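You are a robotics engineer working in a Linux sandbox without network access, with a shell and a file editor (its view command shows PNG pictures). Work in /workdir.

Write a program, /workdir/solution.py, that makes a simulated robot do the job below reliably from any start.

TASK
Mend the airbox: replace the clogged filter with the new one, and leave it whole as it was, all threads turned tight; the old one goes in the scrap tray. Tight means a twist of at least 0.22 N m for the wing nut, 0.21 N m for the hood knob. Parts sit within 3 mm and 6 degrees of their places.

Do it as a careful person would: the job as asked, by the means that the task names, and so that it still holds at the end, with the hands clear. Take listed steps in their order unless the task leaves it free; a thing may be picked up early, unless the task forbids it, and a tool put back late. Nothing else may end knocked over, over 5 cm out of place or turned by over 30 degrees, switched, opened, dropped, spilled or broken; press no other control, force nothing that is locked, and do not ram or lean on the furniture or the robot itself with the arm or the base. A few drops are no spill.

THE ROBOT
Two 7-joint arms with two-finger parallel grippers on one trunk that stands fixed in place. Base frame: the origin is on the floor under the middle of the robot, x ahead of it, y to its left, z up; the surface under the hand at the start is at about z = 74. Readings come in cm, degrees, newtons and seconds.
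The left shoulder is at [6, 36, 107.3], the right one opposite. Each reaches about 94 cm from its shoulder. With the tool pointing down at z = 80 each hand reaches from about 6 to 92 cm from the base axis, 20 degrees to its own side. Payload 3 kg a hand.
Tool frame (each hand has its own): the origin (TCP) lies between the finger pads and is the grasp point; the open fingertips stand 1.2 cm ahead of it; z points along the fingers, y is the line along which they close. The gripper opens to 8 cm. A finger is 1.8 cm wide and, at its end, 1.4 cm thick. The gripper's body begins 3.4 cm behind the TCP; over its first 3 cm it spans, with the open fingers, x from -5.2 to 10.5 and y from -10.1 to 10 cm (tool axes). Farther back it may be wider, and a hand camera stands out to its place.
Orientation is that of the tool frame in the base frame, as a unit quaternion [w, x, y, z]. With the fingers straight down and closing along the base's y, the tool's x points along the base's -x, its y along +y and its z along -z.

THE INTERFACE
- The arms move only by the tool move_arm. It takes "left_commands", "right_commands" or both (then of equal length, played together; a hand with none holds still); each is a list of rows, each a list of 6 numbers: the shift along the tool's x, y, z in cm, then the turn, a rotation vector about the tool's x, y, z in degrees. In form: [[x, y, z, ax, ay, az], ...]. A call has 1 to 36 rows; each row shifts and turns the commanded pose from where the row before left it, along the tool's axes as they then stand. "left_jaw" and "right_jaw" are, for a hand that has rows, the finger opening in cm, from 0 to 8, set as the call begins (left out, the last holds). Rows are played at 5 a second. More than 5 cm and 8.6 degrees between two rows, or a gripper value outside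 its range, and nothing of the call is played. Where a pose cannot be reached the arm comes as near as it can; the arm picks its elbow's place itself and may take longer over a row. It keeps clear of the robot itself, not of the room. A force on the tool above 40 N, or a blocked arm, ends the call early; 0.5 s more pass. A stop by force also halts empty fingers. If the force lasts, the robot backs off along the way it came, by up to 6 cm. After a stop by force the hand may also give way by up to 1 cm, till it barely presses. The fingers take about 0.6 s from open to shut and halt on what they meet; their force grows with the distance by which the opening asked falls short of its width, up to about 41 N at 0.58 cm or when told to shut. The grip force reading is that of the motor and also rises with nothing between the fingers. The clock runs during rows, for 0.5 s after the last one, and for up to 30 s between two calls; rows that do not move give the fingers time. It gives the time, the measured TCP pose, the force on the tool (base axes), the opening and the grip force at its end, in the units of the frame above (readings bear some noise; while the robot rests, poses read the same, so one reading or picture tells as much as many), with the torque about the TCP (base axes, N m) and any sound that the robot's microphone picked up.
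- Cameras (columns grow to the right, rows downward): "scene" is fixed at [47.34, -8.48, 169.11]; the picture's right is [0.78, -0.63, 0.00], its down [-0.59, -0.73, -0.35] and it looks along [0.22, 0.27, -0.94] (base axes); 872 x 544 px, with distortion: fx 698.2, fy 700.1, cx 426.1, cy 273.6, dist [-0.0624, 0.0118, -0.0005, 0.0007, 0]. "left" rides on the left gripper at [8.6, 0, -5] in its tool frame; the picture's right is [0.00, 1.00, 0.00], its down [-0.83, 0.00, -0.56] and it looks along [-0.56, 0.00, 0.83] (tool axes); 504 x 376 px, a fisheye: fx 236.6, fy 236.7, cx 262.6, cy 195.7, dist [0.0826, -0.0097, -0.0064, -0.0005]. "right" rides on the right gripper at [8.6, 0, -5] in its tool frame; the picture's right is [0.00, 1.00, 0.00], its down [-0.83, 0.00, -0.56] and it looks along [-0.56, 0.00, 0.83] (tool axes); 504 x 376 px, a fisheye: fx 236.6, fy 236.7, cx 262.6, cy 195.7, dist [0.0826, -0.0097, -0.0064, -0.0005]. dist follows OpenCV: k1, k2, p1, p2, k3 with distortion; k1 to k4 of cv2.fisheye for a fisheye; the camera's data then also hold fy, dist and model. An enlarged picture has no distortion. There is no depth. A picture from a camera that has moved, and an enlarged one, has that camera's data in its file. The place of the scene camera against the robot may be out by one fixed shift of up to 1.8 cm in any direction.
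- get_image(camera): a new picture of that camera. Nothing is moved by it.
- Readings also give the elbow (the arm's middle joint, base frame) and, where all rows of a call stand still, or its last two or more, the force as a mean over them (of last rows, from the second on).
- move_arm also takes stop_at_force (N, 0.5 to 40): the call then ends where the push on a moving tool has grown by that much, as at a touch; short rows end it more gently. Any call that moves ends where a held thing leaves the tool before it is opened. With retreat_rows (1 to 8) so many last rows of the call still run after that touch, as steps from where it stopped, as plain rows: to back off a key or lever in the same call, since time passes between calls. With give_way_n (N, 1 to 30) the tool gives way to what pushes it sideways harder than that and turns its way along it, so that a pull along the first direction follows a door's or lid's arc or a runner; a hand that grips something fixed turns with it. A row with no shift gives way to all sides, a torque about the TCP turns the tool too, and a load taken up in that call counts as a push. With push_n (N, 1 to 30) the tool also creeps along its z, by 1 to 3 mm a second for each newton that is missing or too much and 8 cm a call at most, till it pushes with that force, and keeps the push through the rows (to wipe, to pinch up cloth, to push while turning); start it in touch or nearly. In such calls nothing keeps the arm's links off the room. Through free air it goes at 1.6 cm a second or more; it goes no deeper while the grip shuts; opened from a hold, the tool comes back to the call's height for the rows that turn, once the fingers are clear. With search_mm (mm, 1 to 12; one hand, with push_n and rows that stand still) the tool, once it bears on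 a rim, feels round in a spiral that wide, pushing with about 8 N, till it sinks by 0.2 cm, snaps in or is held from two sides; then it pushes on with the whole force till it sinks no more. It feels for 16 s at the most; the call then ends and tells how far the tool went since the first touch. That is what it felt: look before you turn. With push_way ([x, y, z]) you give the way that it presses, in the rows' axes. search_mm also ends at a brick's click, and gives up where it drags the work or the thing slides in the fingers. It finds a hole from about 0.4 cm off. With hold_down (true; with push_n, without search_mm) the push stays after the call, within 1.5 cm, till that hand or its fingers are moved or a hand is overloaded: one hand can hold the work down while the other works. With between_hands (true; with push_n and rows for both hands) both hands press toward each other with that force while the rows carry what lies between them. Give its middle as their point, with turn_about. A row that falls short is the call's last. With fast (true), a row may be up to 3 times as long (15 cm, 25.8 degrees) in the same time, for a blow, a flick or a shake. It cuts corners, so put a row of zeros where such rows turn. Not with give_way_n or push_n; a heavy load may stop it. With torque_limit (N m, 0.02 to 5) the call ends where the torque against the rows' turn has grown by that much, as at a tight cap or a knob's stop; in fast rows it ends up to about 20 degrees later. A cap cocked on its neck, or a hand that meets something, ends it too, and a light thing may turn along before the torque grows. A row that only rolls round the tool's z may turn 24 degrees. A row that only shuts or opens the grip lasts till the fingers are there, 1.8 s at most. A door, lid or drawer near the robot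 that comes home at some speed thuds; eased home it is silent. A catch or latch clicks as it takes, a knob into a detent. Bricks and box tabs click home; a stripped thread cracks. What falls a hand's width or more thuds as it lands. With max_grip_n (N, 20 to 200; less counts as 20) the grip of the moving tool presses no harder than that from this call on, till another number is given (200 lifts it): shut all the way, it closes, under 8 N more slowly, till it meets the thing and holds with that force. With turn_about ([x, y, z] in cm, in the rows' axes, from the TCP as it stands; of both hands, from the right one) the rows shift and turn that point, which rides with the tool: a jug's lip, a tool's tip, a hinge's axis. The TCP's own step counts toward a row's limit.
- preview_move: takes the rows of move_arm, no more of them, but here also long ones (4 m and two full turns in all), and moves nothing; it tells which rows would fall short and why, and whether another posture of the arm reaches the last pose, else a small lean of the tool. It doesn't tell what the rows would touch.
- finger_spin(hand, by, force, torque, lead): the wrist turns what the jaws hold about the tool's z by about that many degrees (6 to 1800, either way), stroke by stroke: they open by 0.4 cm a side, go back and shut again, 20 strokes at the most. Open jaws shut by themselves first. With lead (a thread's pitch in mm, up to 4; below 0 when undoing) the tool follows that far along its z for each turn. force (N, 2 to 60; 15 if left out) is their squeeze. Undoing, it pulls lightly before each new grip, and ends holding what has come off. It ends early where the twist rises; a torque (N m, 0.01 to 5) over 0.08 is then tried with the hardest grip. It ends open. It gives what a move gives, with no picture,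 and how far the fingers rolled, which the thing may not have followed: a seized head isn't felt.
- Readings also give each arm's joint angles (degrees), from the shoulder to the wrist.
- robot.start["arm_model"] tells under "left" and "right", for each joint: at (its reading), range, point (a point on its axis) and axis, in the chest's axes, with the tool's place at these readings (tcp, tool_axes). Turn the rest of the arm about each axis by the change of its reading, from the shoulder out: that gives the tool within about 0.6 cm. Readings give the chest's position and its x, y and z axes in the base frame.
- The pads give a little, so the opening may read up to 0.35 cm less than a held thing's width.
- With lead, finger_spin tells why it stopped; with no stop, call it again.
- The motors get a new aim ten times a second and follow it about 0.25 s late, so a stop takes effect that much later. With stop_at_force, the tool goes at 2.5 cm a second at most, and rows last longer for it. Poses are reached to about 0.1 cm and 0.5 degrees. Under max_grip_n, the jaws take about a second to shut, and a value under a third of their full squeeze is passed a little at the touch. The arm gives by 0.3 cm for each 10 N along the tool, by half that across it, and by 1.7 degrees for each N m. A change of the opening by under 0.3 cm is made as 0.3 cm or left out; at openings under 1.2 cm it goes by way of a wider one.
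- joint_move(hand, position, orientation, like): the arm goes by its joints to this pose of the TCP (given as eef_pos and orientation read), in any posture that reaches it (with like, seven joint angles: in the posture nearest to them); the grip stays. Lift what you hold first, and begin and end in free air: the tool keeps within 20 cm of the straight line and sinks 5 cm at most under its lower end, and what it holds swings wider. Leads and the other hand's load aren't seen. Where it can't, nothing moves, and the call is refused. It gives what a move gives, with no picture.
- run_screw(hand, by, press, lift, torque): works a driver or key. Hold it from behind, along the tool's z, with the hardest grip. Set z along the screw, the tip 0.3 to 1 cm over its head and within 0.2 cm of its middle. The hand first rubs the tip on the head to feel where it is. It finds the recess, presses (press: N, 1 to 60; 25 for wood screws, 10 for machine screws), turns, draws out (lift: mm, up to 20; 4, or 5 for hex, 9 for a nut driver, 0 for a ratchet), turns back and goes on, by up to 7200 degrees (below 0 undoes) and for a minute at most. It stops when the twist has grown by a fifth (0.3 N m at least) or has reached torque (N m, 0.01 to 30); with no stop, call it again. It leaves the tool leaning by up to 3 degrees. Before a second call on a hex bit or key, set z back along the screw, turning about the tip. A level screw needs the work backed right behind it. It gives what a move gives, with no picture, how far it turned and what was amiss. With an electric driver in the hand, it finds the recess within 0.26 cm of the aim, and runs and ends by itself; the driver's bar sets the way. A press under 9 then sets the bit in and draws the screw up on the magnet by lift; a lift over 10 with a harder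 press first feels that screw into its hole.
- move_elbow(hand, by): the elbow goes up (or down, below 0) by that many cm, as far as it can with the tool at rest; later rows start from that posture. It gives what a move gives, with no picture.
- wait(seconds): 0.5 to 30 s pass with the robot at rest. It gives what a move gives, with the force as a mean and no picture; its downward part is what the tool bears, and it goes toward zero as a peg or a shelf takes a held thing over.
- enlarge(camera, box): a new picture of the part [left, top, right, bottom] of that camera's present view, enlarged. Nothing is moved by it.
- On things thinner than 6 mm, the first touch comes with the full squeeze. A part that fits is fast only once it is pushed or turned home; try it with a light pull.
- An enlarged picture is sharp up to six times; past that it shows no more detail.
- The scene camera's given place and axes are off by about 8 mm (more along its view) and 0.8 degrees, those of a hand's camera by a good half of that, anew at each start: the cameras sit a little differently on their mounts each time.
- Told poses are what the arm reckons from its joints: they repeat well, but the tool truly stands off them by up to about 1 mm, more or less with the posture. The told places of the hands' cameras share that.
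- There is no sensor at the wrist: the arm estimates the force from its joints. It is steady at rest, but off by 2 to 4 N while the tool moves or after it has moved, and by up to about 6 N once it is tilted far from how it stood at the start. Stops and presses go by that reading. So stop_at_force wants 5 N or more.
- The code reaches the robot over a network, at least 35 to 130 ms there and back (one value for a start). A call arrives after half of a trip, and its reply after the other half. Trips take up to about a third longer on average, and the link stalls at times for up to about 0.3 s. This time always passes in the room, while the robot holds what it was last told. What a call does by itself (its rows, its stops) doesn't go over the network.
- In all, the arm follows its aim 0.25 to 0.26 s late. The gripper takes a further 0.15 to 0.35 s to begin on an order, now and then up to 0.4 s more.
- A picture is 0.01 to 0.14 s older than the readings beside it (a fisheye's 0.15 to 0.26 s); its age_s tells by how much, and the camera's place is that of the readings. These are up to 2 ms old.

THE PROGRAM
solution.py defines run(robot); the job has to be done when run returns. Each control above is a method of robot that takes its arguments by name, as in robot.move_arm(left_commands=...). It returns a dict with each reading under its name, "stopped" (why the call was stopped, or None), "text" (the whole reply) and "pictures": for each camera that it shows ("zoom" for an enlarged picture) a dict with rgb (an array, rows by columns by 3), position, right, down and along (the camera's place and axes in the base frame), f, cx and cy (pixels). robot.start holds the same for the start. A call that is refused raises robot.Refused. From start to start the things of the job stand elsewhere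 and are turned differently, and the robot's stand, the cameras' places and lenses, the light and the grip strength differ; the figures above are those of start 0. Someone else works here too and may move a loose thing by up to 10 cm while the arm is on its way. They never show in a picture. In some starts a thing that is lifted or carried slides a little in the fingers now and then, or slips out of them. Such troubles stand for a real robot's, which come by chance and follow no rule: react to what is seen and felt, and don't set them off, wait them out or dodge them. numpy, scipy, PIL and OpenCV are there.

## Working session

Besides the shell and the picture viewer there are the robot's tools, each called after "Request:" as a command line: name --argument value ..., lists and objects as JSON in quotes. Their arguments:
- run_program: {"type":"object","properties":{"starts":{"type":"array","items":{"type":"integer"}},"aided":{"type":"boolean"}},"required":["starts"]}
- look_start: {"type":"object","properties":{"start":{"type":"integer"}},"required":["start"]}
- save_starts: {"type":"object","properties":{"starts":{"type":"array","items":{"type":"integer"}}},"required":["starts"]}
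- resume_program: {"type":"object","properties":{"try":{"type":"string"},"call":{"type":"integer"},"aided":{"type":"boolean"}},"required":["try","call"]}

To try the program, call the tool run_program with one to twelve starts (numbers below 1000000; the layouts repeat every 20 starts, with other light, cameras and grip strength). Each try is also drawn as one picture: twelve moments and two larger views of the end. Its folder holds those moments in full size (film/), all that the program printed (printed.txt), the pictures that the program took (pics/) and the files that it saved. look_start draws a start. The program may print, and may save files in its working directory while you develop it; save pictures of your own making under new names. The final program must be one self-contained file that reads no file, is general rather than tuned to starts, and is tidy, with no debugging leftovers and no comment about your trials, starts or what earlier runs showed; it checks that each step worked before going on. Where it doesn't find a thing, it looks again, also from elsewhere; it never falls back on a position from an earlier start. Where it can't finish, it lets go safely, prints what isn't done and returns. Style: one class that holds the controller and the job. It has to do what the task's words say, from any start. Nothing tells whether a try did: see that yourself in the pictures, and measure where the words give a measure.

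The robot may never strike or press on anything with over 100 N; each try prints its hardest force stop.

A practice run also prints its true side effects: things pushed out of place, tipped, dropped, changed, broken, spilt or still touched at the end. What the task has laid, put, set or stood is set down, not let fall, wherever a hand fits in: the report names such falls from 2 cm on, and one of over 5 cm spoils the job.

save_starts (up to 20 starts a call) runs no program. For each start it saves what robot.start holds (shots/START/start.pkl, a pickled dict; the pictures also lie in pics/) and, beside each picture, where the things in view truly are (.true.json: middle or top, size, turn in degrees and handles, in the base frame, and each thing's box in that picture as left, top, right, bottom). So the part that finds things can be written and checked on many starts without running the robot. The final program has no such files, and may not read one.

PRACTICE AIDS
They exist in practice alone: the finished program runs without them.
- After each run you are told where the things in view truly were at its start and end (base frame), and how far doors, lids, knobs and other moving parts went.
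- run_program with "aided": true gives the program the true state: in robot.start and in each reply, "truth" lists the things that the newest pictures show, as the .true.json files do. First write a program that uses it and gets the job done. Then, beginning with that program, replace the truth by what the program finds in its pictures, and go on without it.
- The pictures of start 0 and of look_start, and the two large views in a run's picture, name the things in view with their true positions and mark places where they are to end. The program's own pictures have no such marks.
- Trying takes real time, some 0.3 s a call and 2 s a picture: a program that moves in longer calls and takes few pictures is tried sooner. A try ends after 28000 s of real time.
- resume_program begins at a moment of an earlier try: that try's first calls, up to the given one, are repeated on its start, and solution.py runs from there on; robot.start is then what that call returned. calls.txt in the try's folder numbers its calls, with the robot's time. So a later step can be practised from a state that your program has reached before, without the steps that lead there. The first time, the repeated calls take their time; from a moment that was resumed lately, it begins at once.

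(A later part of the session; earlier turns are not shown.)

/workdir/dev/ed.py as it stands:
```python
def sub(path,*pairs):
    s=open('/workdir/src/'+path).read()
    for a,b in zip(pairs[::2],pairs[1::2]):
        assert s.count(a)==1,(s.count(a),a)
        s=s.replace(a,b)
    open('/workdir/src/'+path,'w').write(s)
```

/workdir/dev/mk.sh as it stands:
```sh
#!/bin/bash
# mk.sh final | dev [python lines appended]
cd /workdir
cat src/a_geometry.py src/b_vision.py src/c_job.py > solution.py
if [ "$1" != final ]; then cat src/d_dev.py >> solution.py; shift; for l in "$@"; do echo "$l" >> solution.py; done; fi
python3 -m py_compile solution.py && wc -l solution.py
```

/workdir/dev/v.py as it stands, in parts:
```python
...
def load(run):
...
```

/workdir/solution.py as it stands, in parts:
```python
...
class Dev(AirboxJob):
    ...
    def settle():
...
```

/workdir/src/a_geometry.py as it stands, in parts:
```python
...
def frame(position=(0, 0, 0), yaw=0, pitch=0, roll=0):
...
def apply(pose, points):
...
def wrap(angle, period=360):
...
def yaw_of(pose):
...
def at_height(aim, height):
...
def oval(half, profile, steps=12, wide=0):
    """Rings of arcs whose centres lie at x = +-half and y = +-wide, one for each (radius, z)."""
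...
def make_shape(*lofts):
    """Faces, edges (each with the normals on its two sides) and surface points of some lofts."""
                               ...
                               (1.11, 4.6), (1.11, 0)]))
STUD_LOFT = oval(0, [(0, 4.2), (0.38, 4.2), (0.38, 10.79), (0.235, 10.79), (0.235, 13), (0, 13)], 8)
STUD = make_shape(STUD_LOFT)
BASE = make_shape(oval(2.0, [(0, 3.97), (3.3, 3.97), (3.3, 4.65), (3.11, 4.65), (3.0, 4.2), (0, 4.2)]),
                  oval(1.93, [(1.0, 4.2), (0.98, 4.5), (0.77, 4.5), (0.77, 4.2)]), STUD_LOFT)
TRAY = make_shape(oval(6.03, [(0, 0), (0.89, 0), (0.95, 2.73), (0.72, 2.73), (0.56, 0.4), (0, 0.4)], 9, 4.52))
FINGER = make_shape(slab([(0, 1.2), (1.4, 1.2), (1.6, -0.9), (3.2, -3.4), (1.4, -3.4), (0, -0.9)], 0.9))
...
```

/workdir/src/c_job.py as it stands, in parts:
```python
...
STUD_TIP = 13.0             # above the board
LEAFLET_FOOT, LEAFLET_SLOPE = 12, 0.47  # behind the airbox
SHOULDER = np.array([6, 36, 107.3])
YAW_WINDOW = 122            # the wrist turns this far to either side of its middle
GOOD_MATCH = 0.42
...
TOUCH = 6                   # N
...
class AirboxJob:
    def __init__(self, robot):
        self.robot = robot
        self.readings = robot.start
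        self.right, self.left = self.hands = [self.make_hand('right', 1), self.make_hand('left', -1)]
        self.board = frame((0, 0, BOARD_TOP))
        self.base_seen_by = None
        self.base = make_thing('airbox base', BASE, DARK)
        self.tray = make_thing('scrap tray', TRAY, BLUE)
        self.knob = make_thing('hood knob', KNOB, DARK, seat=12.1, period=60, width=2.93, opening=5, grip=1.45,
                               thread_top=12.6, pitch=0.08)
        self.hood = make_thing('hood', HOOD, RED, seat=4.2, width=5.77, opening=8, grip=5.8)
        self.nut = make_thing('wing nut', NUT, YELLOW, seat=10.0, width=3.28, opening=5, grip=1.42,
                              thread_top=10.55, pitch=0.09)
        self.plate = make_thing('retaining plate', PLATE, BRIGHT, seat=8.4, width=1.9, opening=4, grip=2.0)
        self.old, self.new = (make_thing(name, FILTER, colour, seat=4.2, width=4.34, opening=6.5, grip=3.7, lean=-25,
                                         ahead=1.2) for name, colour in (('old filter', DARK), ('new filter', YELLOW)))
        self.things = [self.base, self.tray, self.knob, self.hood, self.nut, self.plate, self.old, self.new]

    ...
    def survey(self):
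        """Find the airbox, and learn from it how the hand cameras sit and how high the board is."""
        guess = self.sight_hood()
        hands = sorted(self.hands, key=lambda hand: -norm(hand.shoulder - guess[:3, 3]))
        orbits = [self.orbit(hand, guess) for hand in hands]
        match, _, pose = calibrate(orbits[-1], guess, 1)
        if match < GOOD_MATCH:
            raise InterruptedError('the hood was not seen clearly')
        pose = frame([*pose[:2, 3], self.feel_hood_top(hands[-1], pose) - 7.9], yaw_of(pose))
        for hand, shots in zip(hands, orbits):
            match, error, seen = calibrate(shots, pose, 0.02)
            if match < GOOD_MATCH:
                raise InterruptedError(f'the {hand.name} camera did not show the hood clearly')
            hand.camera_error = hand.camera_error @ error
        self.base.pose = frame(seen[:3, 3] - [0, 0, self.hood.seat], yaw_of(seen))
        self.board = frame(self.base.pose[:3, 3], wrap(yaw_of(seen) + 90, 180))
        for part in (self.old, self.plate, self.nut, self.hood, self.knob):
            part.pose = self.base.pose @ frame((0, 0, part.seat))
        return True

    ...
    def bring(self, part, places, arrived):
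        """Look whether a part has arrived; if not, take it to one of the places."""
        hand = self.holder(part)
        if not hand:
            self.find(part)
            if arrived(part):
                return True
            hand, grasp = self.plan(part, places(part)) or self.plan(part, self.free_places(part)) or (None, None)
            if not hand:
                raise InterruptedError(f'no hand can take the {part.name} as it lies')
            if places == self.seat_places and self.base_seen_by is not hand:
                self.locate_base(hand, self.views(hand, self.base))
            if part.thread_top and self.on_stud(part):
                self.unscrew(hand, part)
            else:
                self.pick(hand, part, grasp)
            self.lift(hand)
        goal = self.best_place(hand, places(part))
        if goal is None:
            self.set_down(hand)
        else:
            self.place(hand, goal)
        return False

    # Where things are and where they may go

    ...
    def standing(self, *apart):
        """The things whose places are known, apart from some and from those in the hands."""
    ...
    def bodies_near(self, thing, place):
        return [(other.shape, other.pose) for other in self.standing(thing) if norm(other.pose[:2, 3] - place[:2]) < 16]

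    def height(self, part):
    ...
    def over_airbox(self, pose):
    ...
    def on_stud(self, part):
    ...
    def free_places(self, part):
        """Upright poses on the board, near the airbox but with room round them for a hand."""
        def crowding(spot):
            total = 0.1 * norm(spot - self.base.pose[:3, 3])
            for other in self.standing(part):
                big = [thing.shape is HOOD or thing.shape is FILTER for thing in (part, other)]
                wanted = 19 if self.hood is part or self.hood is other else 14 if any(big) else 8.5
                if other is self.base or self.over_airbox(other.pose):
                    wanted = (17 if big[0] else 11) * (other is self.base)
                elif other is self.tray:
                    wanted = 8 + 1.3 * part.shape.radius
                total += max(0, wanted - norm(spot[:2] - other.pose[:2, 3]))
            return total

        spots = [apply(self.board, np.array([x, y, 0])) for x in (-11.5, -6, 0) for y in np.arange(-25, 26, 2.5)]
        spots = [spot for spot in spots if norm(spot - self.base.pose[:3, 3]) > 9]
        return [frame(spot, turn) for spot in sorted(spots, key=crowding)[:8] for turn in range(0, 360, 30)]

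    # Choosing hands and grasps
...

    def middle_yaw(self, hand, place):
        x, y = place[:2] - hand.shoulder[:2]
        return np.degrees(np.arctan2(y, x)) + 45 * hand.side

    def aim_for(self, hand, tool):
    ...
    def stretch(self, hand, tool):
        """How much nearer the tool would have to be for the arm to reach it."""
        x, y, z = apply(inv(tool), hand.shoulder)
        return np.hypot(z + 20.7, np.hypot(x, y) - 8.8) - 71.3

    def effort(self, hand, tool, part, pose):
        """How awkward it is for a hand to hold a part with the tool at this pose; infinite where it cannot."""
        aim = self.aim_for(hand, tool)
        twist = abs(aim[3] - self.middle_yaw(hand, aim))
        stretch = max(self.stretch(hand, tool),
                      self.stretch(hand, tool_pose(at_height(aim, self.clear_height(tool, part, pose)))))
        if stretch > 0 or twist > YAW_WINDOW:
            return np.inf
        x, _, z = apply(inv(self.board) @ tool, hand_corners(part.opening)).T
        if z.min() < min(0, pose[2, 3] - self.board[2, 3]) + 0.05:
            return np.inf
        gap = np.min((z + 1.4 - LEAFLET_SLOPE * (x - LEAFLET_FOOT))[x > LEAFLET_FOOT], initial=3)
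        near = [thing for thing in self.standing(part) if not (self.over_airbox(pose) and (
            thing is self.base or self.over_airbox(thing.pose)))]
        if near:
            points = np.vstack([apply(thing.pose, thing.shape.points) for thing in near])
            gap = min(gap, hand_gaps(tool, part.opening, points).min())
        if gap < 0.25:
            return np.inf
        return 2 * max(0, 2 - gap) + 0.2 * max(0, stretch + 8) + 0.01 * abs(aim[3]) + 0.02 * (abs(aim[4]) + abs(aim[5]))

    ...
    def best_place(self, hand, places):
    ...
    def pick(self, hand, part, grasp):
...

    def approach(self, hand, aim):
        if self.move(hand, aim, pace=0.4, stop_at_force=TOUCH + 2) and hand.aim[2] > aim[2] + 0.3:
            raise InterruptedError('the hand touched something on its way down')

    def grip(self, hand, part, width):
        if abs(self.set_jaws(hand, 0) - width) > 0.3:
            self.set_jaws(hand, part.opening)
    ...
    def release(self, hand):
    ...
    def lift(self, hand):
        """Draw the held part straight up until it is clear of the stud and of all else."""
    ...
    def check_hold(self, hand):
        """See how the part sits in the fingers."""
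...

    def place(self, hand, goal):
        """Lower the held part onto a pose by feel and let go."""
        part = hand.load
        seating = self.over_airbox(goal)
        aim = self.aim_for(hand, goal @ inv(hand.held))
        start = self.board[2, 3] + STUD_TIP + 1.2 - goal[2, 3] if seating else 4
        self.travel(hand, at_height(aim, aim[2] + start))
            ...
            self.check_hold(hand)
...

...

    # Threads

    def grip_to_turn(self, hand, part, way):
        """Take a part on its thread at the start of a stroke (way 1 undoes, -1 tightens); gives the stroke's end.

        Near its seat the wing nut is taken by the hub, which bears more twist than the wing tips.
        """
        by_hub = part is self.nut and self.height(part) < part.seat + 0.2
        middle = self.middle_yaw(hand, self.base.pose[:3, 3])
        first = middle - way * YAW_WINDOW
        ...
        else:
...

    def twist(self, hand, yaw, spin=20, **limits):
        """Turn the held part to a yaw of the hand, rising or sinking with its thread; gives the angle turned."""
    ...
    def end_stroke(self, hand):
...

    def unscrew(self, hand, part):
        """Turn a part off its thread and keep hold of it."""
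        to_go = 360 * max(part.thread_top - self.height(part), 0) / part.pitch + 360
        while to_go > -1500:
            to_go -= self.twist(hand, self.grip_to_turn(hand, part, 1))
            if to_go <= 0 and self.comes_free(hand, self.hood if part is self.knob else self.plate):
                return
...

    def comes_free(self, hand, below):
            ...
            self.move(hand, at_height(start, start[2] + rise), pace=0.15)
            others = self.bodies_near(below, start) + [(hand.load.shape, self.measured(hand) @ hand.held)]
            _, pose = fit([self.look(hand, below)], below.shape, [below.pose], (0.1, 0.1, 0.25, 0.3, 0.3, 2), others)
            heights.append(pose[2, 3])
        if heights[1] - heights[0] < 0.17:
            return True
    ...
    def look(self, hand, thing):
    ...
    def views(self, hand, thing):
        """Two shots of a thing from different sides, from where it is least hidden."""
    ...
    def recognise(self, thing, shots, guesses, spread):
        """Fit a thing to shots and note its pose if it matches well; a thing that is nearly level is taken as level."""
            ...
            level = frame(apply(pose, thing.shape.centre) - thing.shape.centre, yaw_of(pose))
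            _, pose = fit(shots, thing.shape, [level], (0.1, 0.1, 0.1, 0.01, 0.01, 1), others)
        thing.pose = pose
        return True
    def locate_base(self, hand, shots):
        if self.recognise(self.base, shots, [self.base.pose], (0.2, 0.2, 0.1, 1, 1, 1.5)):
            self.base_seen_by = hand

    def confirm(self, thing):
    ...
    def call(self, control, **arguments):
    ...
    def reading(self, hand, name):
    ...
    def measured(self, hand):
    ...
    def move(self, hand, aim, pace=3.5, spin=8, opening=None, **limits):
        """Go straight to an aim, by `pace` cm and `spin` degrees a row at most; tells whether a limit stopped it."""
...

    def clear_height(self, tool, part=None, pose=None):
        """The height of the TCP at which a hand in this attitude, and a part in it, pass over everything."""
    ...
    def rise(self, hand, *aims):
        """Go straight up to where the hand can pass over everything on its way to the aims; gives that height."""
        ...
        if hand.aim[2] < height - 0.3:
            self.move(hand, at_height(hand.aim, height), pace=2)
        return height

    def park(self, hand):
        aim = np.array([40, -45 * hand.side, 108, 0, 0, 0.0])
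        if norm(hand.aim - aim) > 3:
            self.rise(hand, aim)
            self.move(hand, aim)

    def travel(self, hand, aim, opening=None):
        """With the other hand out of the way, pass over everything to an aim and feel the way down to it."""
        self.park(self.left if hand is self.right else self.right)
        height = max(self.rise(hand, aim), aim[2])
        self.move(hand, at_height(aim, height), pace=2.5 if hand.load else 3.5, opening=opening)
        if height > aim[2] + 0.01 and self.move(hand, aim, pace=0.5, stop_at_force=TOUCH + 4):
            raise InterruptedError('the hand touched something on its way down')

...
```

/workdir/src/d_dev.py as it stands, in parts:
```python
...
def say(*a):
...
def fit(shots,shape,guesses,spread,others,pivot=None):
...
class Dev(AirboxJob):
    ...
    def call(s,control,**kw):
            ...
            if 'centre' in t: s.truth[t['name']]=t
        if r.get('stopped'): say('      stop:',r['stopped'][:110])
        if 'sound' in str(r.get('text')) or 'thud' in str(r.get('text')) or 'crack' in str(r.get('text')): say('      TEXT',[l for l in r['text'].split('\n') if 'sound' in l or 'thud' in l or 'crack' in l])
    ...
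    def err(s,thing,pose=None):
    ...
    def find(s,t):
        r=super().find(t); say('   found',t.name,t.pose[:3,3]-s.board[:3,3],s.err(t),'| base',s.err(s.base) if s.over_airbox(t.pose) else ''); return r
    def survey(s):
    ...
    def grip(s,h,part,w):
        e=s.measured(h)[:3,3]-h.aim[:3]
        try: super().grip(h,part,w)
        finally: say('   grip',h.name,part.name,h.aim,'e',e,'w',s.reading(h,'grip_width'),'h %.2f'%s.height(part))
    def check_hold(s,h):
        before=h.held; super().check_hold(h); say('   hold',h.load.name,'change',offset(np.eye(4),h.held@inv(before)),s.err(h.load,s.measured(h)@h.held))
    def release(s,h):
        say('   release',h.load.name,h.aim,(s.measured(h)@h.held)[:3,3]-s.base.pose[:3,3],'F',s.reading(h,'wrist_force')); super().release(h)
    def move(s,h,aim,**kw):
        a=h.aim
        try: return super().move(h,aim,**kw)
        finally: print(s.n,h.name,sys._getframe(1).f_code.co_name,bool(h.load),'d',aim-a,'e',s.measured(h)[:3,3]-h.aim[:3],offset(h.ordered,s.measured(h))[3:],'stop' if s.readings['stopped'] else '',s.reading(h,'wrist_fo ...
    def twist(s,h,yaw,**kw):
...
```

```bash
cd /workdir; cp -r src /tmp/src_before_fix; cat > /tmp/e.py <<'E'
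exec(open('/workdir/dev/ed.py').read())
sub('a_geometry.py',
"""STUD_LOFT = oval(0, [(0, 4.2), (0.38, 4.2), (0.38, 10.79), (0.235, 10.79), (0.235, 13), (0, 13)], 8)
STUD = make_shape(STUD_LOFT)
""","",
"""(0.77, 4.5), (0.77, 4.2)]), STUD_LOFT)""",
"""(0.77, 4.5), (0.77, 4.2)]),
                  oval(0, [(0, 4.2), (0.38, 4.2), (0.38, 10.79), (0.235, 10.79), (0.235, 13), (0, 13)], 8))""")
sub('c_job.py',
"LEAFLET_FOOT, LEAFLET_SLOPE = 12, 0.47  # behind the airbox","LEAFLET_FOOT, LEAFLET_SLOPE = 12, 2.1  # behind the airbox",
"width=1.9, opening=4, grip=2.0)","width=1.9, opening=3.2, grip=2.05)",
"""        self.base_seen_by = None
        self.base = make""","""        self.base_seen_by = None
        self.blocked_spots = []
        self.base = make""",
# bring
"""            if places == self.seat_places and self.base_seen_by is not hand:
                self.locate_base(hand, self.views(hand, self.base))
            if part.thread_top and self.on_stud(part):
                self.unscrew(hand, part)
            else:
                self.pick(hand, part, grasp)
            self.lift(hand)
        goal = self.best_place(hand, places(part))
        if goal is None:
            self.set_down(hand)
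        else:
            self.place(hand, goal)
        return False
""","""            if places == self.seat_places and self.base_seen_by is not hand:
                self.locate_base(hand, self.views(hand, self.base))
            if not part.thread_top or not self.on_stud(part):
                self.pick(hand, part, grasp)
            elif self.height(part) < part.thread_top - 0.25:
                self.loosen(hand, part)
                return False
            else:
                self.take_off_thread(hand, part)
            self.lift(hand)
        goal = self.best_place(hand, places(part))
        if goal is None or not (self.seat if self.over_airbox(goal) else self.put)(hand, goal):
            self.set_down(hand)
        return False
""",
"""        return [(other.shape, other.pose) for other in self.standing(thing) if norm(other.pose[:2, 3] - place[:2]) < 16]
""","""        held = [(hand.load.shape, self.measured(hand) @ hand.held)
                for hand in self.hands if hand.load and hand.load is not thing]
        return [body for body in held + [(other.shape, other.pose) for other in self.standing(thing)]
                if norm(body[1][:2, 3] - place[:2]) < 16]
""",
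"""        spots = [spot for spot in spots if norm(spot - self.base.pose[:3, 3]) > 9]
""","""        spots = [spot for spot in spots
                 if all(norm(spot - taken) > 9 for taken in [self.board[:3, 3], *self.blocked_spots])]
""",
"""        if stretch > 0 or twist > YAW_WINDOW:
            return np.inf
""","""        if stretch > 0 or twist > YAW_WINDOW or norm(aim[:2] - self.parking(self.other(hand))[:2]) < 28:
            return np.inf
""",
"""    def middle_yaw(self""","""    def other(self, hand):
        return self.left if hand is self.right else self.right

    def middle_yaw(self""",
"""    def approach(self, hand, aim):
        if self.move(hand, aim, pace=0.4, stop_at_force=TOUCH + 2) and hand.aim[2] > aim[2] + 0.3:
            raise InterruptedError('the hand touched something on its way down')
""","""    def approach(self, hand, aim):
        self.settle(hand)
        if self.move(hand, aim, pace=0.4, stop_at_force=TOUCH + 2) and hand.aim[2] > aim[2] + 0.3:
            raise InterruptedError('the hand touched something on its way down')
        self.settle(hand)
""",
)
s=open('/workdir/src/c_job.py').read()
a=s.index("    def place(self, hand, goal):"); b=s.index("    # Threads")
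s=s[:a]+'''    def lower(self, hand, goal):
        """Lower the held part toward a pose until it touches; gives the aim at which it would be there."""
        self.check_hold(hand)
        aim = self.aim_for(hand, goal @ inv(hand.held))
        self.move(hand, at_height(aim, max(hand.aim[2], aim[2] + 0.8)), pace=0.5)
        self.settle(hand)
        if hand.aim[2] < aim[2] + 2 or not self.move(hand, at_height(aim, aim[2] + 1.8), pace=0.4, stop_at_force=TOUCH):
            self.move(hand, at_height(aim, aim[2] - 0.6), pace=0.15, stop_at_force=TOUCH)
        return aim

    def seat(self, hand, goal):
        """Thread the held part over the stud, feeling round for the way in; tells whether it went home."""
        part = hand.load
        self.travel(hand, self.aim_for(hand, frame([*goal[:2, 3], self.board[2, 3] + STUD_TIP + 1.2], yaw_of(goal))
                                       @ inv(hand.held)))
        for reach, way in [(0, 0)] + [(0.23, way) for way in (0, 180, 60, 240, 120, 300)]:
            aim = self.lower(hand, frame(apply(frame(yaw=way), np.array([reach, 0, 0]))) @ goal)
            if hand.aim[2] > aim[2] + 0.12:
                self.move(hand, at_height(hand.aim, aim[2] - 0.6), pace=0.1, stop_at_force=2 * TOUCH)
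            short = hand.aim[2] - aim[2]
            if short < 0.2 or part is self.nut and goal[2, 3] + short < self.board[2, 3] + STUD_TIP - 0.6:
                self.release(hand)
                return True
            self.move(hand, at_height(hand.aim, hand.aim[2] + 0.9), pace=0.3)
        self.lift(hand)
        return False

    def put(self, hand, goal, leeway=0.6):
        """Set the held part down, unless it meets something higher up; tells whether it did."""
        self.travel(hand, self.aim_for(hand, frame((0, 0, 4)) @ goal @ inv(hand.held)))
        if self.lower(hand, goal)[2] > hand.aim[2] - leeway:
            self.release(hand)
            return True
        self.blocked_spots.append(goal[:3, 3])
        return False

    def set_down(self, hand):
        """Get rid of the held part on a free place of the board."""
        for leeway in (0.6, 0.6, np.inf):
            goal = hand.load and self.best_place(hand, self.free_places(hand.load))
            if goal is not None:
                self.put(hand, goal, leeway)
        if hand.load:
            raise RuntimeError(f'there is no room to set down the {hand.load.name}')

'''+s[b:]
open('/workdir/src/c_job.py','w').write(s)
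sub('c_job.py',
'''    def grip_to_turn(self, hand, part, way):
        """Take a part on its thread at the start of a stroke (way 1 undoes, -1 tightens); gives the stroke's end.

        Near its seat the wing nut is taken by the hub, which bears more twist than the wing tips.
        """
        by_hub = part is self.nut and self.height(part) < part.seat + 0.2
''','''    def grip_to_turn(self, hand, part, way, to_carry=False):
        """Take a part on its thread at the start of a stroke (way 1 undoes, -1 tightens); gives the stroke's end.

        The wing nut is turned by its hub, which bears more twist, and carried by its wing tips.
        """
        by_hub = part is self.nut and not to_carry
''',
'''    def unscrew(self, hand, part):
        """Turn a part off its thread and keep hold of it."""
        to_go = 360 * max(part.thread_top - self.height(part), 0) / part.pitch + 360
        while to_go > -1500:
            to_go -= self.twist(hand, self.grip_to_turn(hand, part, 1))
''','''    def loosen(self, hand, part):
        """Turn a part up to about the top of its thread."""
        while self.height(part) < part.thread_top - 0.01:
            self.twist(hand, self.grip_to_turn(hand, part, 1))
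            self.end_stroke(hand)

    def take_off_thread(self, hand, part):
        """Turn a part off the last of its thread and keep hold of it."""
        to_go = 360 * max(part.thread_top - self.height(part), 0) / part.pitch + 300
        while to_go > -1500:
            to_go -= self.twist(hand, self.grip_to_turn(hand, part, 1, to_carry=True))
''',
'''            others = self.bodies_near(below, start) + [(hand.load.shape, self.measured(hand) @ hand.held)]
            _, pose = fit([self.look(hand, below)], below.shape, [below.pose], (0.1, 0.1, 0.25, 0.3, 0.3, 2), others)
''','''            _, pose = fit([self.look(hand, below)], below.shape, [below.pose], (0.1, 0.1, 0.25, 0.3, 0.3, 2),
                          self.bodies_near(below, start))
''',
'''            _, pose = fit(shots, thing.shape, [level], (0.1, 0.1, 0.1, 0.01, 0.01, 1), others)
''','''            on_board = abs(level[2, 3] - self.board[2, 3]) < 0.25
            level[2, 3] = self.board[2, 3] if on_board else level[2, 3]
            _, pose = fit(shots, thing.shape, [level], (0.1, 0.1, 0.005 if on_board else 0.1, 0.01, 0.01, 1), others)
''',
'''        if self.recognise(self.base, shots, [self.base.pose], (0.2, 0.2, 0.1, 1, 1, 1.5)):
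            self.base_seen_by = hand
''','''        """See where the base stands within the play of its nest."""
        match, pose = fit(shots, BASE, [self.board @ frame(yaw=90)], (0.15, 0.15, 0.005, 0.01, 0.01, 0.05),
                          self.bodies_near(self.base, self.board[:3, 3]))
        if match > GOOD_MATCH:
            self.base.pose, self.base_seen_by = pose, hand
''',
'''        self.base.pose = frame(seen[:3, 3] - [0, 0, self.hood.seat], yaw_of(seen))
        self.board = frame(self.base.pose[:3, 3], wrap(yaw_of(seen) + 90, 180))
''','''        self.board = frame(seen[:3, 3] - [0, 0, self.hood.seat], wrap(yaw_of(seen) + 90, 180))
        self.base.pose = self.board @ frame(yaw=90)
''',
'''    def clear_height(self''','''    def settle(self, hand):
        """Make up for what the arm stands off its aim."""
        for _ in range(3):
            if norm(self.measured(hand)[:3, 3] - hand.aim[:3]) > 0.08:
                hand.ordered = self.measured(hand)
                self.move(hand, hand.aim)

    def raise_elbow(self, hand):
        """Bring the elbow back over the line from shoulder to wrist, where it is clear of the room."""
        for _ in range(3):
            x, y, _ = apply(self.measured(hand), np.array([0, 0, -WRIST])) - hand.shoulder
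            elbow = self.reading(hand, 'elbow') - hand.shoulder
            if abs(elbow @ [-y, x, 0]) < 6 * np.hypot(x, y):
                return
            self.call('move_elbow', hand=hand.name, by=10)
            if self.reading(hand, 'elbow')[2] < hand.shoulder[2] + elbow[2] + 1:
                return

    def clear_height(self''',
"np.hypot(z + 20.7, ","np.hypot(z + WRIST, ",
"YAW_WINDOW = 122 ","WRIST = 20.7                # behind the TCP\nYAW_WINDOW = 122 ",
'''            self.move(hand, at_height(hand.aim, height), pace=2)
        return height

    def park(self, hand):
        aim = np.array([40, -45 * hand.side, 108, 0, 0, 0.0])
        if norm(hand.aim - aim) > 3:
            self.rise(hand, aim)
            self.move(hand, aim)
''','''            self.move(hand, at_height(hand.aim, height), pace=2)
        self.raise_elbow(hand)
        return height

    def parking(self, hand):
        return np.array([42, self.board[1, 3] / 2 - 42 * hand.side, 108, 0, 0, 0])

    def park(self, hand):
        aim = self.parking(hand)
        if norm(hand.aim - aim) > 3:
            self.rise(hand, aim)
            self.move(hand, aim)
            self.raise_elbow(hand)
''',
'''        self.park(self.left if hand is self.right else self.right)
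''','''        self.park(self.other(hand))
''',
'''pace=2.5 if hand.load else 3.5, opening=opening)
''','''pace=2.5 if hand.load else 3.5, opening=opening)
        self.raise_elbow(hand)
''')
sub('d_dev.py',
"""        try: super().grip(h,part,w)
        finally: say('   grip',h.name,part.name,h.aim,'e',e,'w',s.reading(h,'grip_width'),'h %.2f'%s.height(part))
""","""        s.ws=[]
        try: super().grip(h,part,w)
        finally: say('   grip',h.name,part.name,h.aim,'e',e,'w',s.ws,'h %.2f'%s.height(part))
    def set_jaws(s,h,o):
        w=super().set_jaws(h,o); s.ws=getattr(s,'ws',[])[-1:]+[w]; return w
    def lower(s,h,goal):
        a=super().lower(h,goal); say('   lower',h.load.name,'short %.2f'%(h.aim[2]-a[2]),'xy',h.aim[:2]-a[:2]); return a
    def locate_base(s,h,shots):
        super().locate_base(h,shots); say('   base',h.name,s.base.pose[:3,3]-s.board[:3,3],s.err(s.base))
""",
",'| base',s.err(s.base) if s.over_airbox(t.pose) else ''); return r","); return r",
"s.reading(h,'joint angles')[6],file","np.round(s.reading(h,'joint angles')).astype(int),np.round(s.reading(h,'elbow')),h.aim,file",
"        if r.get('stopped'): say(","        if control=='move_elbow': print(s.n,'ELBOW',kw['hand'],r[kw['hand']+'_elbow'],r['t'],file=MOVF,flush=True)\n        if r.get('stopped'): say(",
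"r['stopped'][:110])","r['stopped'][:90])")
E
python3 /tmp/e.py && dev/mk.sh dev; grep -n "self.place\|\.place(" solution.py
```

```text
1260 solution.py
```

Request:
run_program --starts '[21,22,25,27,28,29,32,33]' --aided true

```text
start 21: the program ran to its end; ended at 449 s after 242 calls; force stops 0; side effects: none; picture: runs/030_start21/film.png
truly, at the start (base frame, cm): new filter middle [55.6, -30.3, 77.7], turned -164.0 degrees; red airbox hood middle [50.0, -10.0, 83.5], turned -90.0 degrees; hood knob middle [50.0, -10.0, 88.4], turned -90.0 degrees; scrap tray top [52.5, 11.5, 75.8], turned -90.0 degrees; airbox base middle [50.0, -10.0, 81.9], turned -90.0 degrees; scrap tray middle [52.5, 11.5, 76.8], turned -90.0 degrees; airbox leaflet middle [73.0, -11.4, 87.3], turned -89.0 degrees; airbox board middle [45.5, -10.0, 75.2], turned -90.0 degrees
truly, at the end (base frame, cm): new filter middle [55.6, -30.3, 77.7], turned -164.0 degrees; filter retaining plate middle [50.0, -10.0, 84.6], turned -89.0 degrees; red airbox hood middle [46.1, -34.6, 78.3], turned -151.0 degrees; wing nut middle [50.0, -10.0, 86.1], turned -89.0 degrees; hood knob middle [38.5, -10.0, 76.3], turned 53.0 degrees; clogged filter middle [50.0, -10.0, 81.9], turned -89.0 degrees; scrap tray top [52.5, 11.5, 75.8], turned -90.0 degrees; scrap tray middle [52.5, 11.5, 76.8], turned -90.0 degrees
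Trying again to take off the hood: the hood slipped out of the fingers.
Trying again to take off the hood: no hand can take the hood as it lies.
Trying again to take off the hood: no hand can take the hood as it lies.
Trying again to take off the hood: no hand can take the hood as it lies.
Trying again to take off the hood: no hand can take the hood as it lies.
Trying again to take off the hood: no hand can take the hood as it lies.
Trying again to take off the hood: no hand can take the hood as it lies.
Trying again to take off the hood: no hand can take the hood as it lies.
Trying again to take off the hood: no hand can take the hood as it lies.
Trying again to take off the hood: no hand can take the hood as it lies.
Stopped: could not take off the hood. Not done: take off the hood, take off the wing nut, take off the retaining plate, put the old filter in the tray, fit the new filter, fit the retaining plate, fit the wing nut, tighten the wing nut, fit the hood, fit the hood knob, tighten the hood knob, check that the old filter is still in the tray

start 22: the program ran to its end; ended at 1505 s after 719 calls; force stops 0; side effects: none; picture: runs/030_start22/film.png
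truly, at the start (base frame, cm): new filter middle [64.6, -25.8, 77.7], turned 70.0 degrees; red airbox hood middle [70.0, -5.0, 83.5], turned -90.0 degrees; hood knob middle [70.0, -5.0, 88.4], turned -90.0 degrees; scrap tray top [72.5, 16.5, 75.8], turned -90.0 degrees; scrap tray middle [72.5, 16.5, 76.8], turned -90.0 degrees; airbox base middle [70.0, -5.0, 81.9], turned -90.0 degrees
truly, at the end (base frame, cm): new filter middle [70.0, -5.0, 81.9], turned 89.0 degrees; filter retaining plate middle [70.1, -5.0, 84.6], turned -90.0 degrees; red airbox hood middle [70.1, -5.0, 83.5], turned -90.0 degrees; wing nut middle [70.0, -5.0, 86.1], turned -59.0 degrees; hood knob middle [70.0, -5.0, 88.4], turned 0.0 degrees; clogged filter middle [72.6, 16.6, 78.1], turned -120.0 degrees; scrap tray top [72.5, 16.5, 75.8], turned -90.0 degrees
Trying again to fit the hood: the hood slipped out of the fingers.
Done: the airbox has its new filter and is closed tight; the old filter is in the tray.

start 25: the program ran to its end; ended at 1406 s after 696 calls; force stops 0; side effects: none; picture: runs/030_start25/film.png
truly, at the start (base frame, cm): new filter middle [65.3, -22.0, 77.7], turned -179.0 degrees; red airbox hood middle [60.0, -10.0, 83.5], turned -90.0 degrees; hood knob middle [60.0, -10.0, 88.4], turned -90.0 degrees; scrap tray top [62.5, 11.5, 75.8], turned -90.0 degrees; scrap tray middle [62.5, 11.5, 76.8], turned -90.0 degrees; airbox base middle [60.0, -10.0, 81.9], turned -90.0 degrees; airbox board middle [55.5, -10.0, 75.2], turned -90.0 degrees
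truly, at the end (base frame, cm): new filter middle [60.1, -10.1, 81.9], turned -90.0 degrees; red airbox hood middle [60.0, -10.1, 83.5], turned -90.0 degrees; hood knob middle [60.0, -10.0, 88.4], turned 115.0 degrees; clogged filter middle [62.4, 11.5, 78.1], turned -30.0 degrees; scrap tray top [62.5, 11.5, 75.8], turned -90.0 degrees
Done: the airbox has its new filter and is closed tight; the old filter is in the tray.

start 27: the program ran to its end; ended at 1397 s after 696 calls; force stops 0; side effects: none; picture: runs/030_start27/film.png
truly, at the start (base frame, cm): new filter middle [53.6, -31.2, 77.7], turned 12.0 degrees; red airbox hood middle [50.0, -5.0, 83.5], turned -90.0 degrees; hood knob middle [50.0, -5.0, 88.4], turned -90.0 degrees; scrap tray top [52.5, 16.5, 75.8], turned -90.0 degrees; scrap tray middle [52.5, 16.5, 76.8], turned -90.0 degrees; airbox base middle [50.0, -5.0, 81.9], turned -90.0 degrees; airbox leaflet middle [76.7, -1.4, 87.3], turned -86.0 degrees; airbox board middle [45.5, -5.0, 75.2], turned -90.0 degrees
truly, at the end (base frame, cm): new filter middle [50.1, -5.1, 81.9], turned 90.0 degrees; red airbox hood middle [50.0, -5.0, 83.5], turned -90.0 degrees; hood knob middle [50.0, -5.0, 88.4], turned -12.0 degrees; clogged filter middle [52.4, 16.7, 78.1], turned 0.0 degrees; scrap tray top [52.5, 16.5, 75.8], turned -90.0 degrees; scrap tray middle [52.5, 16.5, 76.8], turned -90.0 degrees
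Done: the airbox has its new filter and is closed tight; the old filter is in the tray.

start 28: the program ran to its end; ended at 1435 s after 698 calls; force stops 0; side effects: none; picture: runs/030_start28/film.png
truly, at the start (base frame, cm): new filter middle [65.8, -28.0, 77.7], turned -125.0 degrees; red airbox hood middle [70.0, -10.0, 83.5], turned -90.0 degrees; hood knob middle [70.0, -10.0, 88.4], turned -90.0 degrees; scrap tray top [72.5, 11.5, 75.8], turned -90.0 degrees; scrap tray middle [72.5, 11.5, 76.8], turned -90.0 degrees
truly, at the end (base frame, cm): new filter middle [70.0, -10.0, 81.9], turned -91.0 degrees; red airbox hood middle [70.0, -9.9, 83.5], turned -90.0 degrees; hood knob middle [70.0, -10.0, 88.4], turned -132.0 degrees; clogged filter middle [72.6, 11.7, 78.1], turned -120.0 degrees; scrap tray top [72.5, 11.5, 75.8], turned -90.0 degrees
Done: the airbox has its new filter and is closed tight; the old filter is in the tray.

start 29: the program ran to its end; ended at 1442 s after 690 calls; force stops 0; side effects: none; picture: runs/030_start29/film.png
truly, at the start (base frame, cm): new filter middle [45.7, -24.7, 77.7], turned -33.0 degrees; red airbox hood middle [50.0, -5.0, 83.5], turned -90.0 degrees; hood knob middle [50.0, -5.0, 88.4], turned -90.0 degrees; scrap tray top [52.5, 16.5, 75.8], turned -90.0 degrees; scrap tray middle [52.5, 16.5, 76.8], turned -90.0 degrees; airbox base middle [50.0, -5.0, 81.9], turned -90.0 degrees; airbox leaflet middle [75.6, -3.9, 87.3], turned -85.0 degrees; airbox board middle [45.5, -5.0, 75.2], turned -90.0 degrees
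truly, at the end (base frame, cm): new filter middle [50.0, -5.1, 81.9], turned -91.0 degrees; red airbox hood middle [50.1, -5.0, 83.5], turned -90.0 degrees; hood knob middle [50.0, -5.0, 88.4], turned 120.0 degrees; clogged filter middle [52.6, 16.5, 78.1], turned -120.0 degrees; scrap tray top [52.5, 16.5, 75.8], turned -90.0 degrees; scrap tray middle [52.5, 16.5, 76.8], turned -90.0 degrees
Done: the airbox has its new filter and is closed tight; the old filter is in the tray.

start 32: the program ran to its end; ended at 1449 s after 696 calls; force stops 0; side effects: none; picture: runs/030_start32/film.png
truly, at the start (base frame, cm): new filter middle [66.5, -15.0, 77.7], turned 91.0 degrees; red airbox hood middle [70.0, 5.0, 83.5], turned -90.0 degrees; hood knob middle [70.0, 5.0, 88.4], turned -90.0 degrees; scrap tray top [72.5, 26.5, 75.8], turned -90.0 degrees; scrap tray middle [72.5, 26.5, 76.8], turned -90.0 degrees; airbox base middle [70.0, 5.0, 81.9], turned -90.0 degrees; airbox board middle [65.5, 5.0, 75.2], turned -90.0 degrees
truly, at the end (base frame, cm): new filter middle [70.1, 5.0, 81.9], turned 89.0 degrees; red airbox hood middle [70.0, 5.0, 83.5], turned -90.0 degrees; hood knob middle [70.0, 5.0, 88.4], turned -5.0 degrees; clogged filter middle [72.7, 26.7, 78.1], turned -120.0 degrees; scrap tray top [72.5, 26.5, 75.8], turned -90.0 degrees
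Done: the airbox has its new filter and is closed tight; the old filter is in the tray.

start 33: the program ran to its end; ended at 1013 s after 532 calls; force stops 0; side effects: none; picture: runs/030_start33/film.png
truly, at the start (base frame, cm): new filter middle [71.9, -23.2, 77.7], turned -97.0 degrees; red airbox hood middle [70.0, 0.0, 83.5], turned -90.0 degrees; hood knob middle [70.0, 0.0, 88.4], turned -90.0 degrees; scrap tray top [72.5, 21.5, 75.8], turned -90.0 degrees; scrap tray middle [72.5, 21.5, 76.8], turned -90.0 degrees; airbox base middle [70.0, 0.0, 81.9], turned -90.0 degrees; airbox board middle [65.5, 0.0, 75.2], turned -90.0 degrees
truly, at the end (base frame, cm): new filter middle [70.1, -0.1, 81.9], turned -90.0 degrees; filter retaining plate middle [70.0, -0.1, 84.6], turned -90.0 degrees; red airbox hood middle [58.4, 19.9, 79.3], turned -1.0 degrees; wing nut middle [64.2, -10.5, 76.1], turned 88.0 degrees; hood knob middle [58.6, 0.0, 76.3], turned 52.0 degrees; clogged filter middle [72.6, 21.7, 78.1], turned -119.0 degrees; scrap tray top [72.5, 21.5, 75.8], turned -90.0 degrees
Trying again to fit the wing nut: the wing nut is no longer where it was.
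Trying again to fit the wing nut: no hand can take the wing nut as it lies.
Trying again to fit the wing nut: no hand can take the wing nut as it lies.
Trying again to fit the wing nut: no hand can take the wing nut as it lies.
Trying again to fit the wing nut: no hand can take the wing nut as it lies.
Trying again to fit the wing nut: no hand can take the wing nut as it lies.
Trying again to fit the wing nut: no hand can take the wing nut as it lies.
Trying again to fit the wing nut: no hand can take the wing nut as it lies.
Trying again to fit the wing nut: no hand can take the wing nut as it lies.
Trying again to fit the wing nut: no hand can take the wing nut as it lies.
Stopped: could not fit the wing nut. Not done: fit the wing nut, tighten the wing nut, fit the hood, fit the hood knob, tighten the hood knob, check that the old filter is still in the tray
```

```bash
cd /workdir; grep -v "twist\|grip right hood knob\|grip left hood knob" runs/030_start21/dev.txt | cut -c1-190 | sed -n 1,90p; echo ......; grep -v "twist" runs/030_start33/dev.txt | cut -c1-190 | tail -62 | head -40
```

```text
[0 0s 0r] STEP 0 find the airbox
      fit#0 sight_hood HOOD [1] m 0.81 [ 50.05 -10.16  79.08] yaw 89.4 tilt 0.1
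      fit#1 calibrate HOOD [7] m 0.85 [ 49.89 -10.04  79.11] yaw 90.0 tilt 0.1
      fit#2 calibrate HOOD [8] m 0.68 [ 49.96 -10.13  79.09] yaw 90.0 tilt 0.2
      fit#3 calibrate HOOD [9] m 0.83 [ 50.07 -10.07  79.12] yaw 90.3 tilt 0.1
      fit#4 calibrate HOOD [10] m 0.86 [50.15 -9.99 79.16] yaw 90.2 tilt 0.0
      fit#5 calibrate HOOD [11] m 0.87 [50.07 -9.93 79.12] yaw 90.1 tilt 0.1
      stop: stopped in row 22 (right hand): the force on the tool changed by as much as was asked; the
   touch 87.55 guess 87.06928691447519 [-0.5, -0.4, 0.2]
      fit#6 calibrate HOOD [2] m 0.83 [ 50.21 -10.06  78.98] yaw 90.3 tilt 0.1
      fit#7 calibrate HOOD [3] m 0.78 [ 50.04 -10.18  78.94] yaw 90.1 tilt 0.1
      fit#8 calibrate HOOD [4] m 0.77 [49.82 -9.91 79.07] yaw 90.5 tilt 0.1
      fit#9 calibrate HOOD [5] m 0.87 [49.93 -9.73 79.02] yaw 90.5 tilt 0.0
      fit#10 calibrate HOOD [6] m 0.86 [50.11 -9.7  78.94] yaw 90.5 tilt 0.2
      fit#11 calibrate HOOD [7] m 0.85 [ 49.89 -10.04  79.12] yaw 90.1 tilt 0.1
      fit#12 calibrate HOOD [8] m 0.69 [ 49.99 -10.12  79.07] yaw 90.3 tilt 0.1
      fit#13 calibrate HOOD [9] m 0.76 [ 50.05 -10.1   79.16] yaw 90.3 tilt 0.1
      fit#14 calibrate HOOD [10] m 0.82 [ 50.15 -10.    79.17] yaw 90.4 tilt 0.1
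      fit#15 calibrate HOOD [11] m 0.86 [50.07 -9.93 79.13] yaw 90.2 tilt 0.1
   survey [ 50.01 -10.01  75.45] 90.2616287032619 err [ 0.01 -0.01  0.1 ] yaw 0 tilt 0/0 [ 0.1   0.36 -0.41  0.   -0.03 -0.02] [ 0.28  0.35 -0.58  0.05 -0.1  -0.13]
[40 58s 42r] STEP 1 find the scrap tray
      fit#16 recognise TRAY [13] m 0.55 [52.49 12.63 75.4 ] yaw -91.8 tilt 2.6
      fit#17 recognise TRAY [14, 15] m 0.84 [52.49 11.59 75.45] yaw -89.4 tilt 0.7
      fit#18 recognise TRAY [14, 15] m 0.83 [52.51 11.57 75.45] yaw -89.4 tilt 0.0
   found scrap tray [ 2.5  21.58  0.  ] err [0.01 0.07 0.05] yaw 1 tilt 0/0
[55 79s 68r] STEP 2 find the new filter
      fit#19 recognise FILTER [17] m 0.92 [ 55.65 -30.26  75.37] yaw 16.7 tilt 0.2
      fit#20 recognise FILTER [17] m 0.88 [ 55.6  -30.2   75.45] yaw 16.6 tilt 0.0
      fit#21 recognise FILTER [18, 19] m 0.93 [ 55.6  -30.32  75.44] yaw 16.6 tilt 0.2
      fit#22 recognise FILTER [18, 19] m 0.93 [ 55.6  -30.31  75.45] yaw 16.6 tilt 0.0
   found new filter [  5.59 -20.31  -0.  ] err [ 0.   -0.01  0.05] yaw 1 tilt 0/0
[68 107s 103r] STEP 3 take off the hood knob
      fit#23 recognise KNOB [20, 21] m 0.90 [ 50.04 -10.01  87.56] yaw 98.0 tilt 0.6
      fit#24 recognise KNOB [20, 21] m 0.89 [ 50.05 -10.01  87.56] yaw 97.7 tilt 0.0
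      fit#25 locate_base BASE [20, 21] m 0.71 [50.03 -9.99 75.45] yaw 90.3 tilt 0.0
   base right [ 0.01  0.02 -0.  ] err [0.03 0.01 0.05] yaw 0 tilt 0/0
   found hood knob [ 0.04 -0.   12.11] err [ 0.05 -0.01  0.06] yaw 8 tilt 0/0
[115 246s 220r] STEP 3 take off the hood knob
      fit#26 recognise KNOB [22, 23] m 0.86 [50.08 -9.97 88.03] yaw -41.9 tilt 0.4
      fit#27 recognise KNOB [22, 23] m 0.85 [50.08 -9.97 88.03] yaw -41.9 tilt 0.0
      fit#28 locate_base BASE [22, 23] m 0.64 [ 50.14 -10.02  75.45] yaw 90.3 tilt 0.0
   base right [ 0.13 -0.01  0.  ] err [ 0.14 -0.02  0.05] yaw -1 tilt 0/0
   found hood knob [ 0.07  0.03 12.58] err [0.08 0.03 0.03] yaw 8 tilt 0/0
      fit#29 comes_free HOOD [24] m 0.77 [ 50.03 -10.05  79.66] yaw 91.1 tilt 0.2
      fit#30 comes_free HOOD [25] m 0.77 [ 50.01 -10.03  79.66] yaw 91.1 tilt 0.2
      fit#31 check_hold KNOB [26] m 0.80 [ 38.47 -10.07  79.42] yaw -120.0 tilt 0.2
   hold hood knob change [ 0.01  0.05  0.02 -0.05  0.55  0.35] err [0.05 0.03 0.1 ] yaw 7 tilt 0/0
      stop: stopped in row 14 (right hand): the force on the tool changed by as much as was asked; the
   lower hood knob short 0.01 xy [-0.01  0.05]
   release hood knob [ 38.48 -10.06  76.91   0.34  -0.92   0.34] [-11.64   0.01   0.01] F [2.7, -1.8, -0.1]
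[148 307s 267r] STEP 3 take off the hood knob
      fit#32 recognise KNOB [27, 28] m 0.92 [ 38.49 -10.01  75.49] yaw -119.7 tilt 0.1
      fit#33 recognise KNOB [27, 28] m 0.90 [ 38.5  -10.    75.45] yaw -119.7 tilt 0.0
   found hood knob [-11.52   0.     0.  ] err [-0.   -0.    0.05] yaw 7 tilt 0/0
[155 316s 274r] STEP 4 take off the hood
      fit#34 recognise HOOD [29, 30] m 0.82 [ 49.98 -10.    79.68] yaw 91.2 tilt 0.5
      fit#35 recognise HOOD [29, 30] m 0.83 [50.04 -9.99 79.68] yaw 91.2 tilt 0.0
      fit#36 locate_base BASE [29, 30] m 0.68 [50.04 -9.97 75.45] yaw 90.3 tilt 0.0
   base right [0.03 0.03 0.  ] err [0.04 0.03 0.05] yaw -1 tilt 0/0
   found hood [0.02 0.02 4.23] err [0.04 0.01 0.13] yaw 0 tilt 0/0
      fit#37 pick HOOD [31] m 0.86 [ 50.03 -10.    79.68] yaw 91.1 tilt 0.1
   grip right hood [50.04 -9.99 85.48 91.2   0.    0.  ] e [ 0.02  0.06 -0.03] w [5.77] h 4.23
      stop: stopped in row 10 (right hand): the held thing left the tool; the commanded pose is now th
      TEXT ['heard: thud']
   release hood [ 40.73 -30.49  95.41  16.8    0.23   0.03] [ -9.4  -20.54  14.17] F [1.3, 1.3, -1.4]
[169 346s 295r]   !! the hood slipped out of the fingers
[169 346s 295r] STEP 4 take off the hood
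      fit#38 recognise HOOD [32, 33] m 0.14 [ 41.77 -30.44  88.85] yaw 128.9 tilt 4.1
      fit#39 recognise HOOD [35] m 0.91 [ 44.17 -31.1   78.25] yaw 29.0 tilt 89.7
      fit#40 recognise HOOD [36, 37] m 0.88 [ 44.16 -31.16  78.29] yaw 29.2 tilt 89.7
   found hood [ -5.85 -21.15   2.84] err [-0.01 -0.01  0.01] yaw 0 tilt 90/90
[193 382s 323r]   !! no hand can take the hood as it lies
[193 382s 324r] STEP 4 take off the hood
      fit#41 recognise HOOD [38, 39] m 0.89 [ 44.16 -31.15  78.33] yaw 29.2 tilt 89.6
   found hood [ -5.85 -21.15   2.88] err [-0.01 -0.    0.06] yaw 0 tilt 90/90
[199 390s 331r]   !! no hand can take the hood as it lies
[199 390s 331r] STEP 4 take off the hood
      fit#42 recognise HOOD [40, 41] m 0.89 [ 44.17 -31.16  78.32] yaw 29.2 tilt 89.6
   found hood [ -5.84 -21.15   2.87] err [-0.   -0.01  0.04] yaw 0 tilt 90/90
[205 398s 337r]   !! no hand can take the hood as it lies
[205 398s 337r] STEP 4 take off the hood
      fit#43 recognise HOOD [42, 43] m 0.88 [ 44.17 -31.15  78.32] yaw 29.2 tilt 89.7
   found hood [ -5.84 -21.14   2.87] err [-0.    0.01  0.04] yaw 0 tilt 90/90
[211 406s 343r]   !! no hand can take the hood as it lies
[211 406s 343r] STEP 4 take off the hood
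      fit#44 recognise HOOD [44, 45] m 0.88 [ 44.17 -31.15  78.31] yaw 29.2 tilt 89.7
   found hood [ -5.84 -21.14   2.86] err [-0.    0.01  0.03] yaw 0 tilt 90/90
[217 414s 349r]   !! no hand can take the hood as it lies
[217 414s 349r] STEP 4 take off the hood
      fit#45 recognise HOOD [46, 47] m 0.90 [ 44.17 -31.15  78.31] yaw 29.2 tilt 89.7
......
      fit#83 recognise PLATE [72, 73] m 0.85 [70.08 -0.11 83.8 ] yaw -89.1 tilt 0.6
      fit#84 recognise PLATE [72, 73] m 0.83 [70.07 -0.11 83.8 ] yaw -89.1 tilt 0.0
      fit#85 locate_base BASE [72, 73] m 0.71 [70.13 -0.08 75.42] yaw 90.5 tilt 0.0
   base left [ 0.02 -0.07  0.  ] err [0.03 0.02 0.02] yaw 0 tilt 0/0
   found retaining plate [-0.05 -0.11  8.38] err [ 0.07 -0.01 -0.  ] yaw 1 tilt 0/0
[447 892s 718r] STEP 10 fit the wing nut
      fit#86 recognise NUT [74, 75] m 0.84 [58.67 -9.97 75.36] yaw 180.0 tilt 0.4
      fit#87 recognise NUT [74, 75] m 0.81 [58.65 -9.97 75.42] yaw 179.9 tilt 0.0
   found wing nut [-11.47  -9.97  -0.  ] err [0.05 0.03 0.07] yaw -0 tilt 0/0
      fit#88 locate_base BASE [76, 77] m 0.68 [70.12 -0.02 75.42] yaw 90.5 tilt 0.0
   base right [ 0.   -0.02 -0.  ] err [0.02 0.08 0.02] yaw 0 tilt 0/0
      fit#89 pick NUT [78] m 0.04 [59.38 -9.51 75.44] yaw 179.9 tilt 0.0
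[465 926s 738r]   !! the wing nut is no longer where it was
[465 926s 738r] STEP 10 fit the wing nut
      fit#90 recognise NUT [79, 80] m 0.02 [ 57.36 -10.7   75.04] yaw 175.3 tilt 0.3
      fit#91 recognise NUT [82] m 0.87 [ 64.29 -10.45  75.42] yaw -1.7 tilt 0.6
      fit#92 recognise NUT [82] m 0.86 [ 64.28 -10.45  75.42] yaw -1.7 tilt 0.0
      fit#93 recognise NUT [83, 84] m 0.80 [ 64.31 -10.49  75.4 ] yaw -1.8 tilt 0.6
      fit#94 recognise NUT [83, 84] m 0.80 [ 64.3  -10.49  75.42] yaw -1.9 tilt 0.0
   found wing nut [ -5.82 -10.49  -0.  ] err [0.1  0.01 0.07] yaw 0 tilt 0/0
[483 949s 755r]   !! no hand can take the wing nut as it lies
[483 949s 755r] STEP 10 fit the wing nut
      fit#95 recognise NUT [85, 86] m 0.76 [ 64.29 -10.49  75.35] yaw -2.1 tilt 0.4
      fit#96 recognise NUT [85, 86] m 0.71 [ 64.27 -10.49  75.42] yaw -2.0 tilt 0.0
   found wing nut [ -5.85 -10.49  -0.  ] err [0.07 0.01 0.07] yaw -0 tilt 0/0
[489 957s 760r]   !! no hand can take the wing nut as it lies
[489 957s 760r] STEP 10 fit the wing nut
      fit#97 recognise NUT [87, 88] m 0.83 [ 64.29 -10.49  75.34] yaw -1.9 tilt 0.4
      fit#98 recognise NUT [87, 88] m 0.78 [ 64.26 -10.49  75.42] yaw -1.9 tilt 0.0
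   found wing nut [ -5.86 -10.49  -0.  ] err [0.06 0.01 0.07] yaw 0 tilt 0/0
[495 964s 765r]   !! no hand can take the wing nut as it lies
[495 964s 765r] STEP 10 fit the wing nut
      fit#99 recognise NUT [89, 90] m 0.84 [ 64.3  -10.48  75.31] yaw -1.8 tilt 0.4
      fit#100 recognise NUT [89, 90] m 0.77 [ 64.27 -10.48  75.42] yaw -1.9 tilt 0.0
   found wing nut [ -5.85 -10.48  -0.  ] err [0.07 0.02 0.07] yaw 0 tilt 0/0
[501 972s 771r]   !! no hand can take the wing nut as it lies
[501 972s 771r] STEP 10 fit the wing nut
      fit#101 recognise NUT [91, 92] m 0.85 [ 64.3  -10.48  75.31] yaw -1.9 tilt 0.4
      fit#102 recognise NUT [91, 92] m 0.76 [ 64.27 -10.48  75.42] yaw -1.9 tilt 0.0
   found wing nut [ -5.85 -10.48  -0.  ] err [0.07 0.02 0.07] yaw 0 tilt 0/0
```

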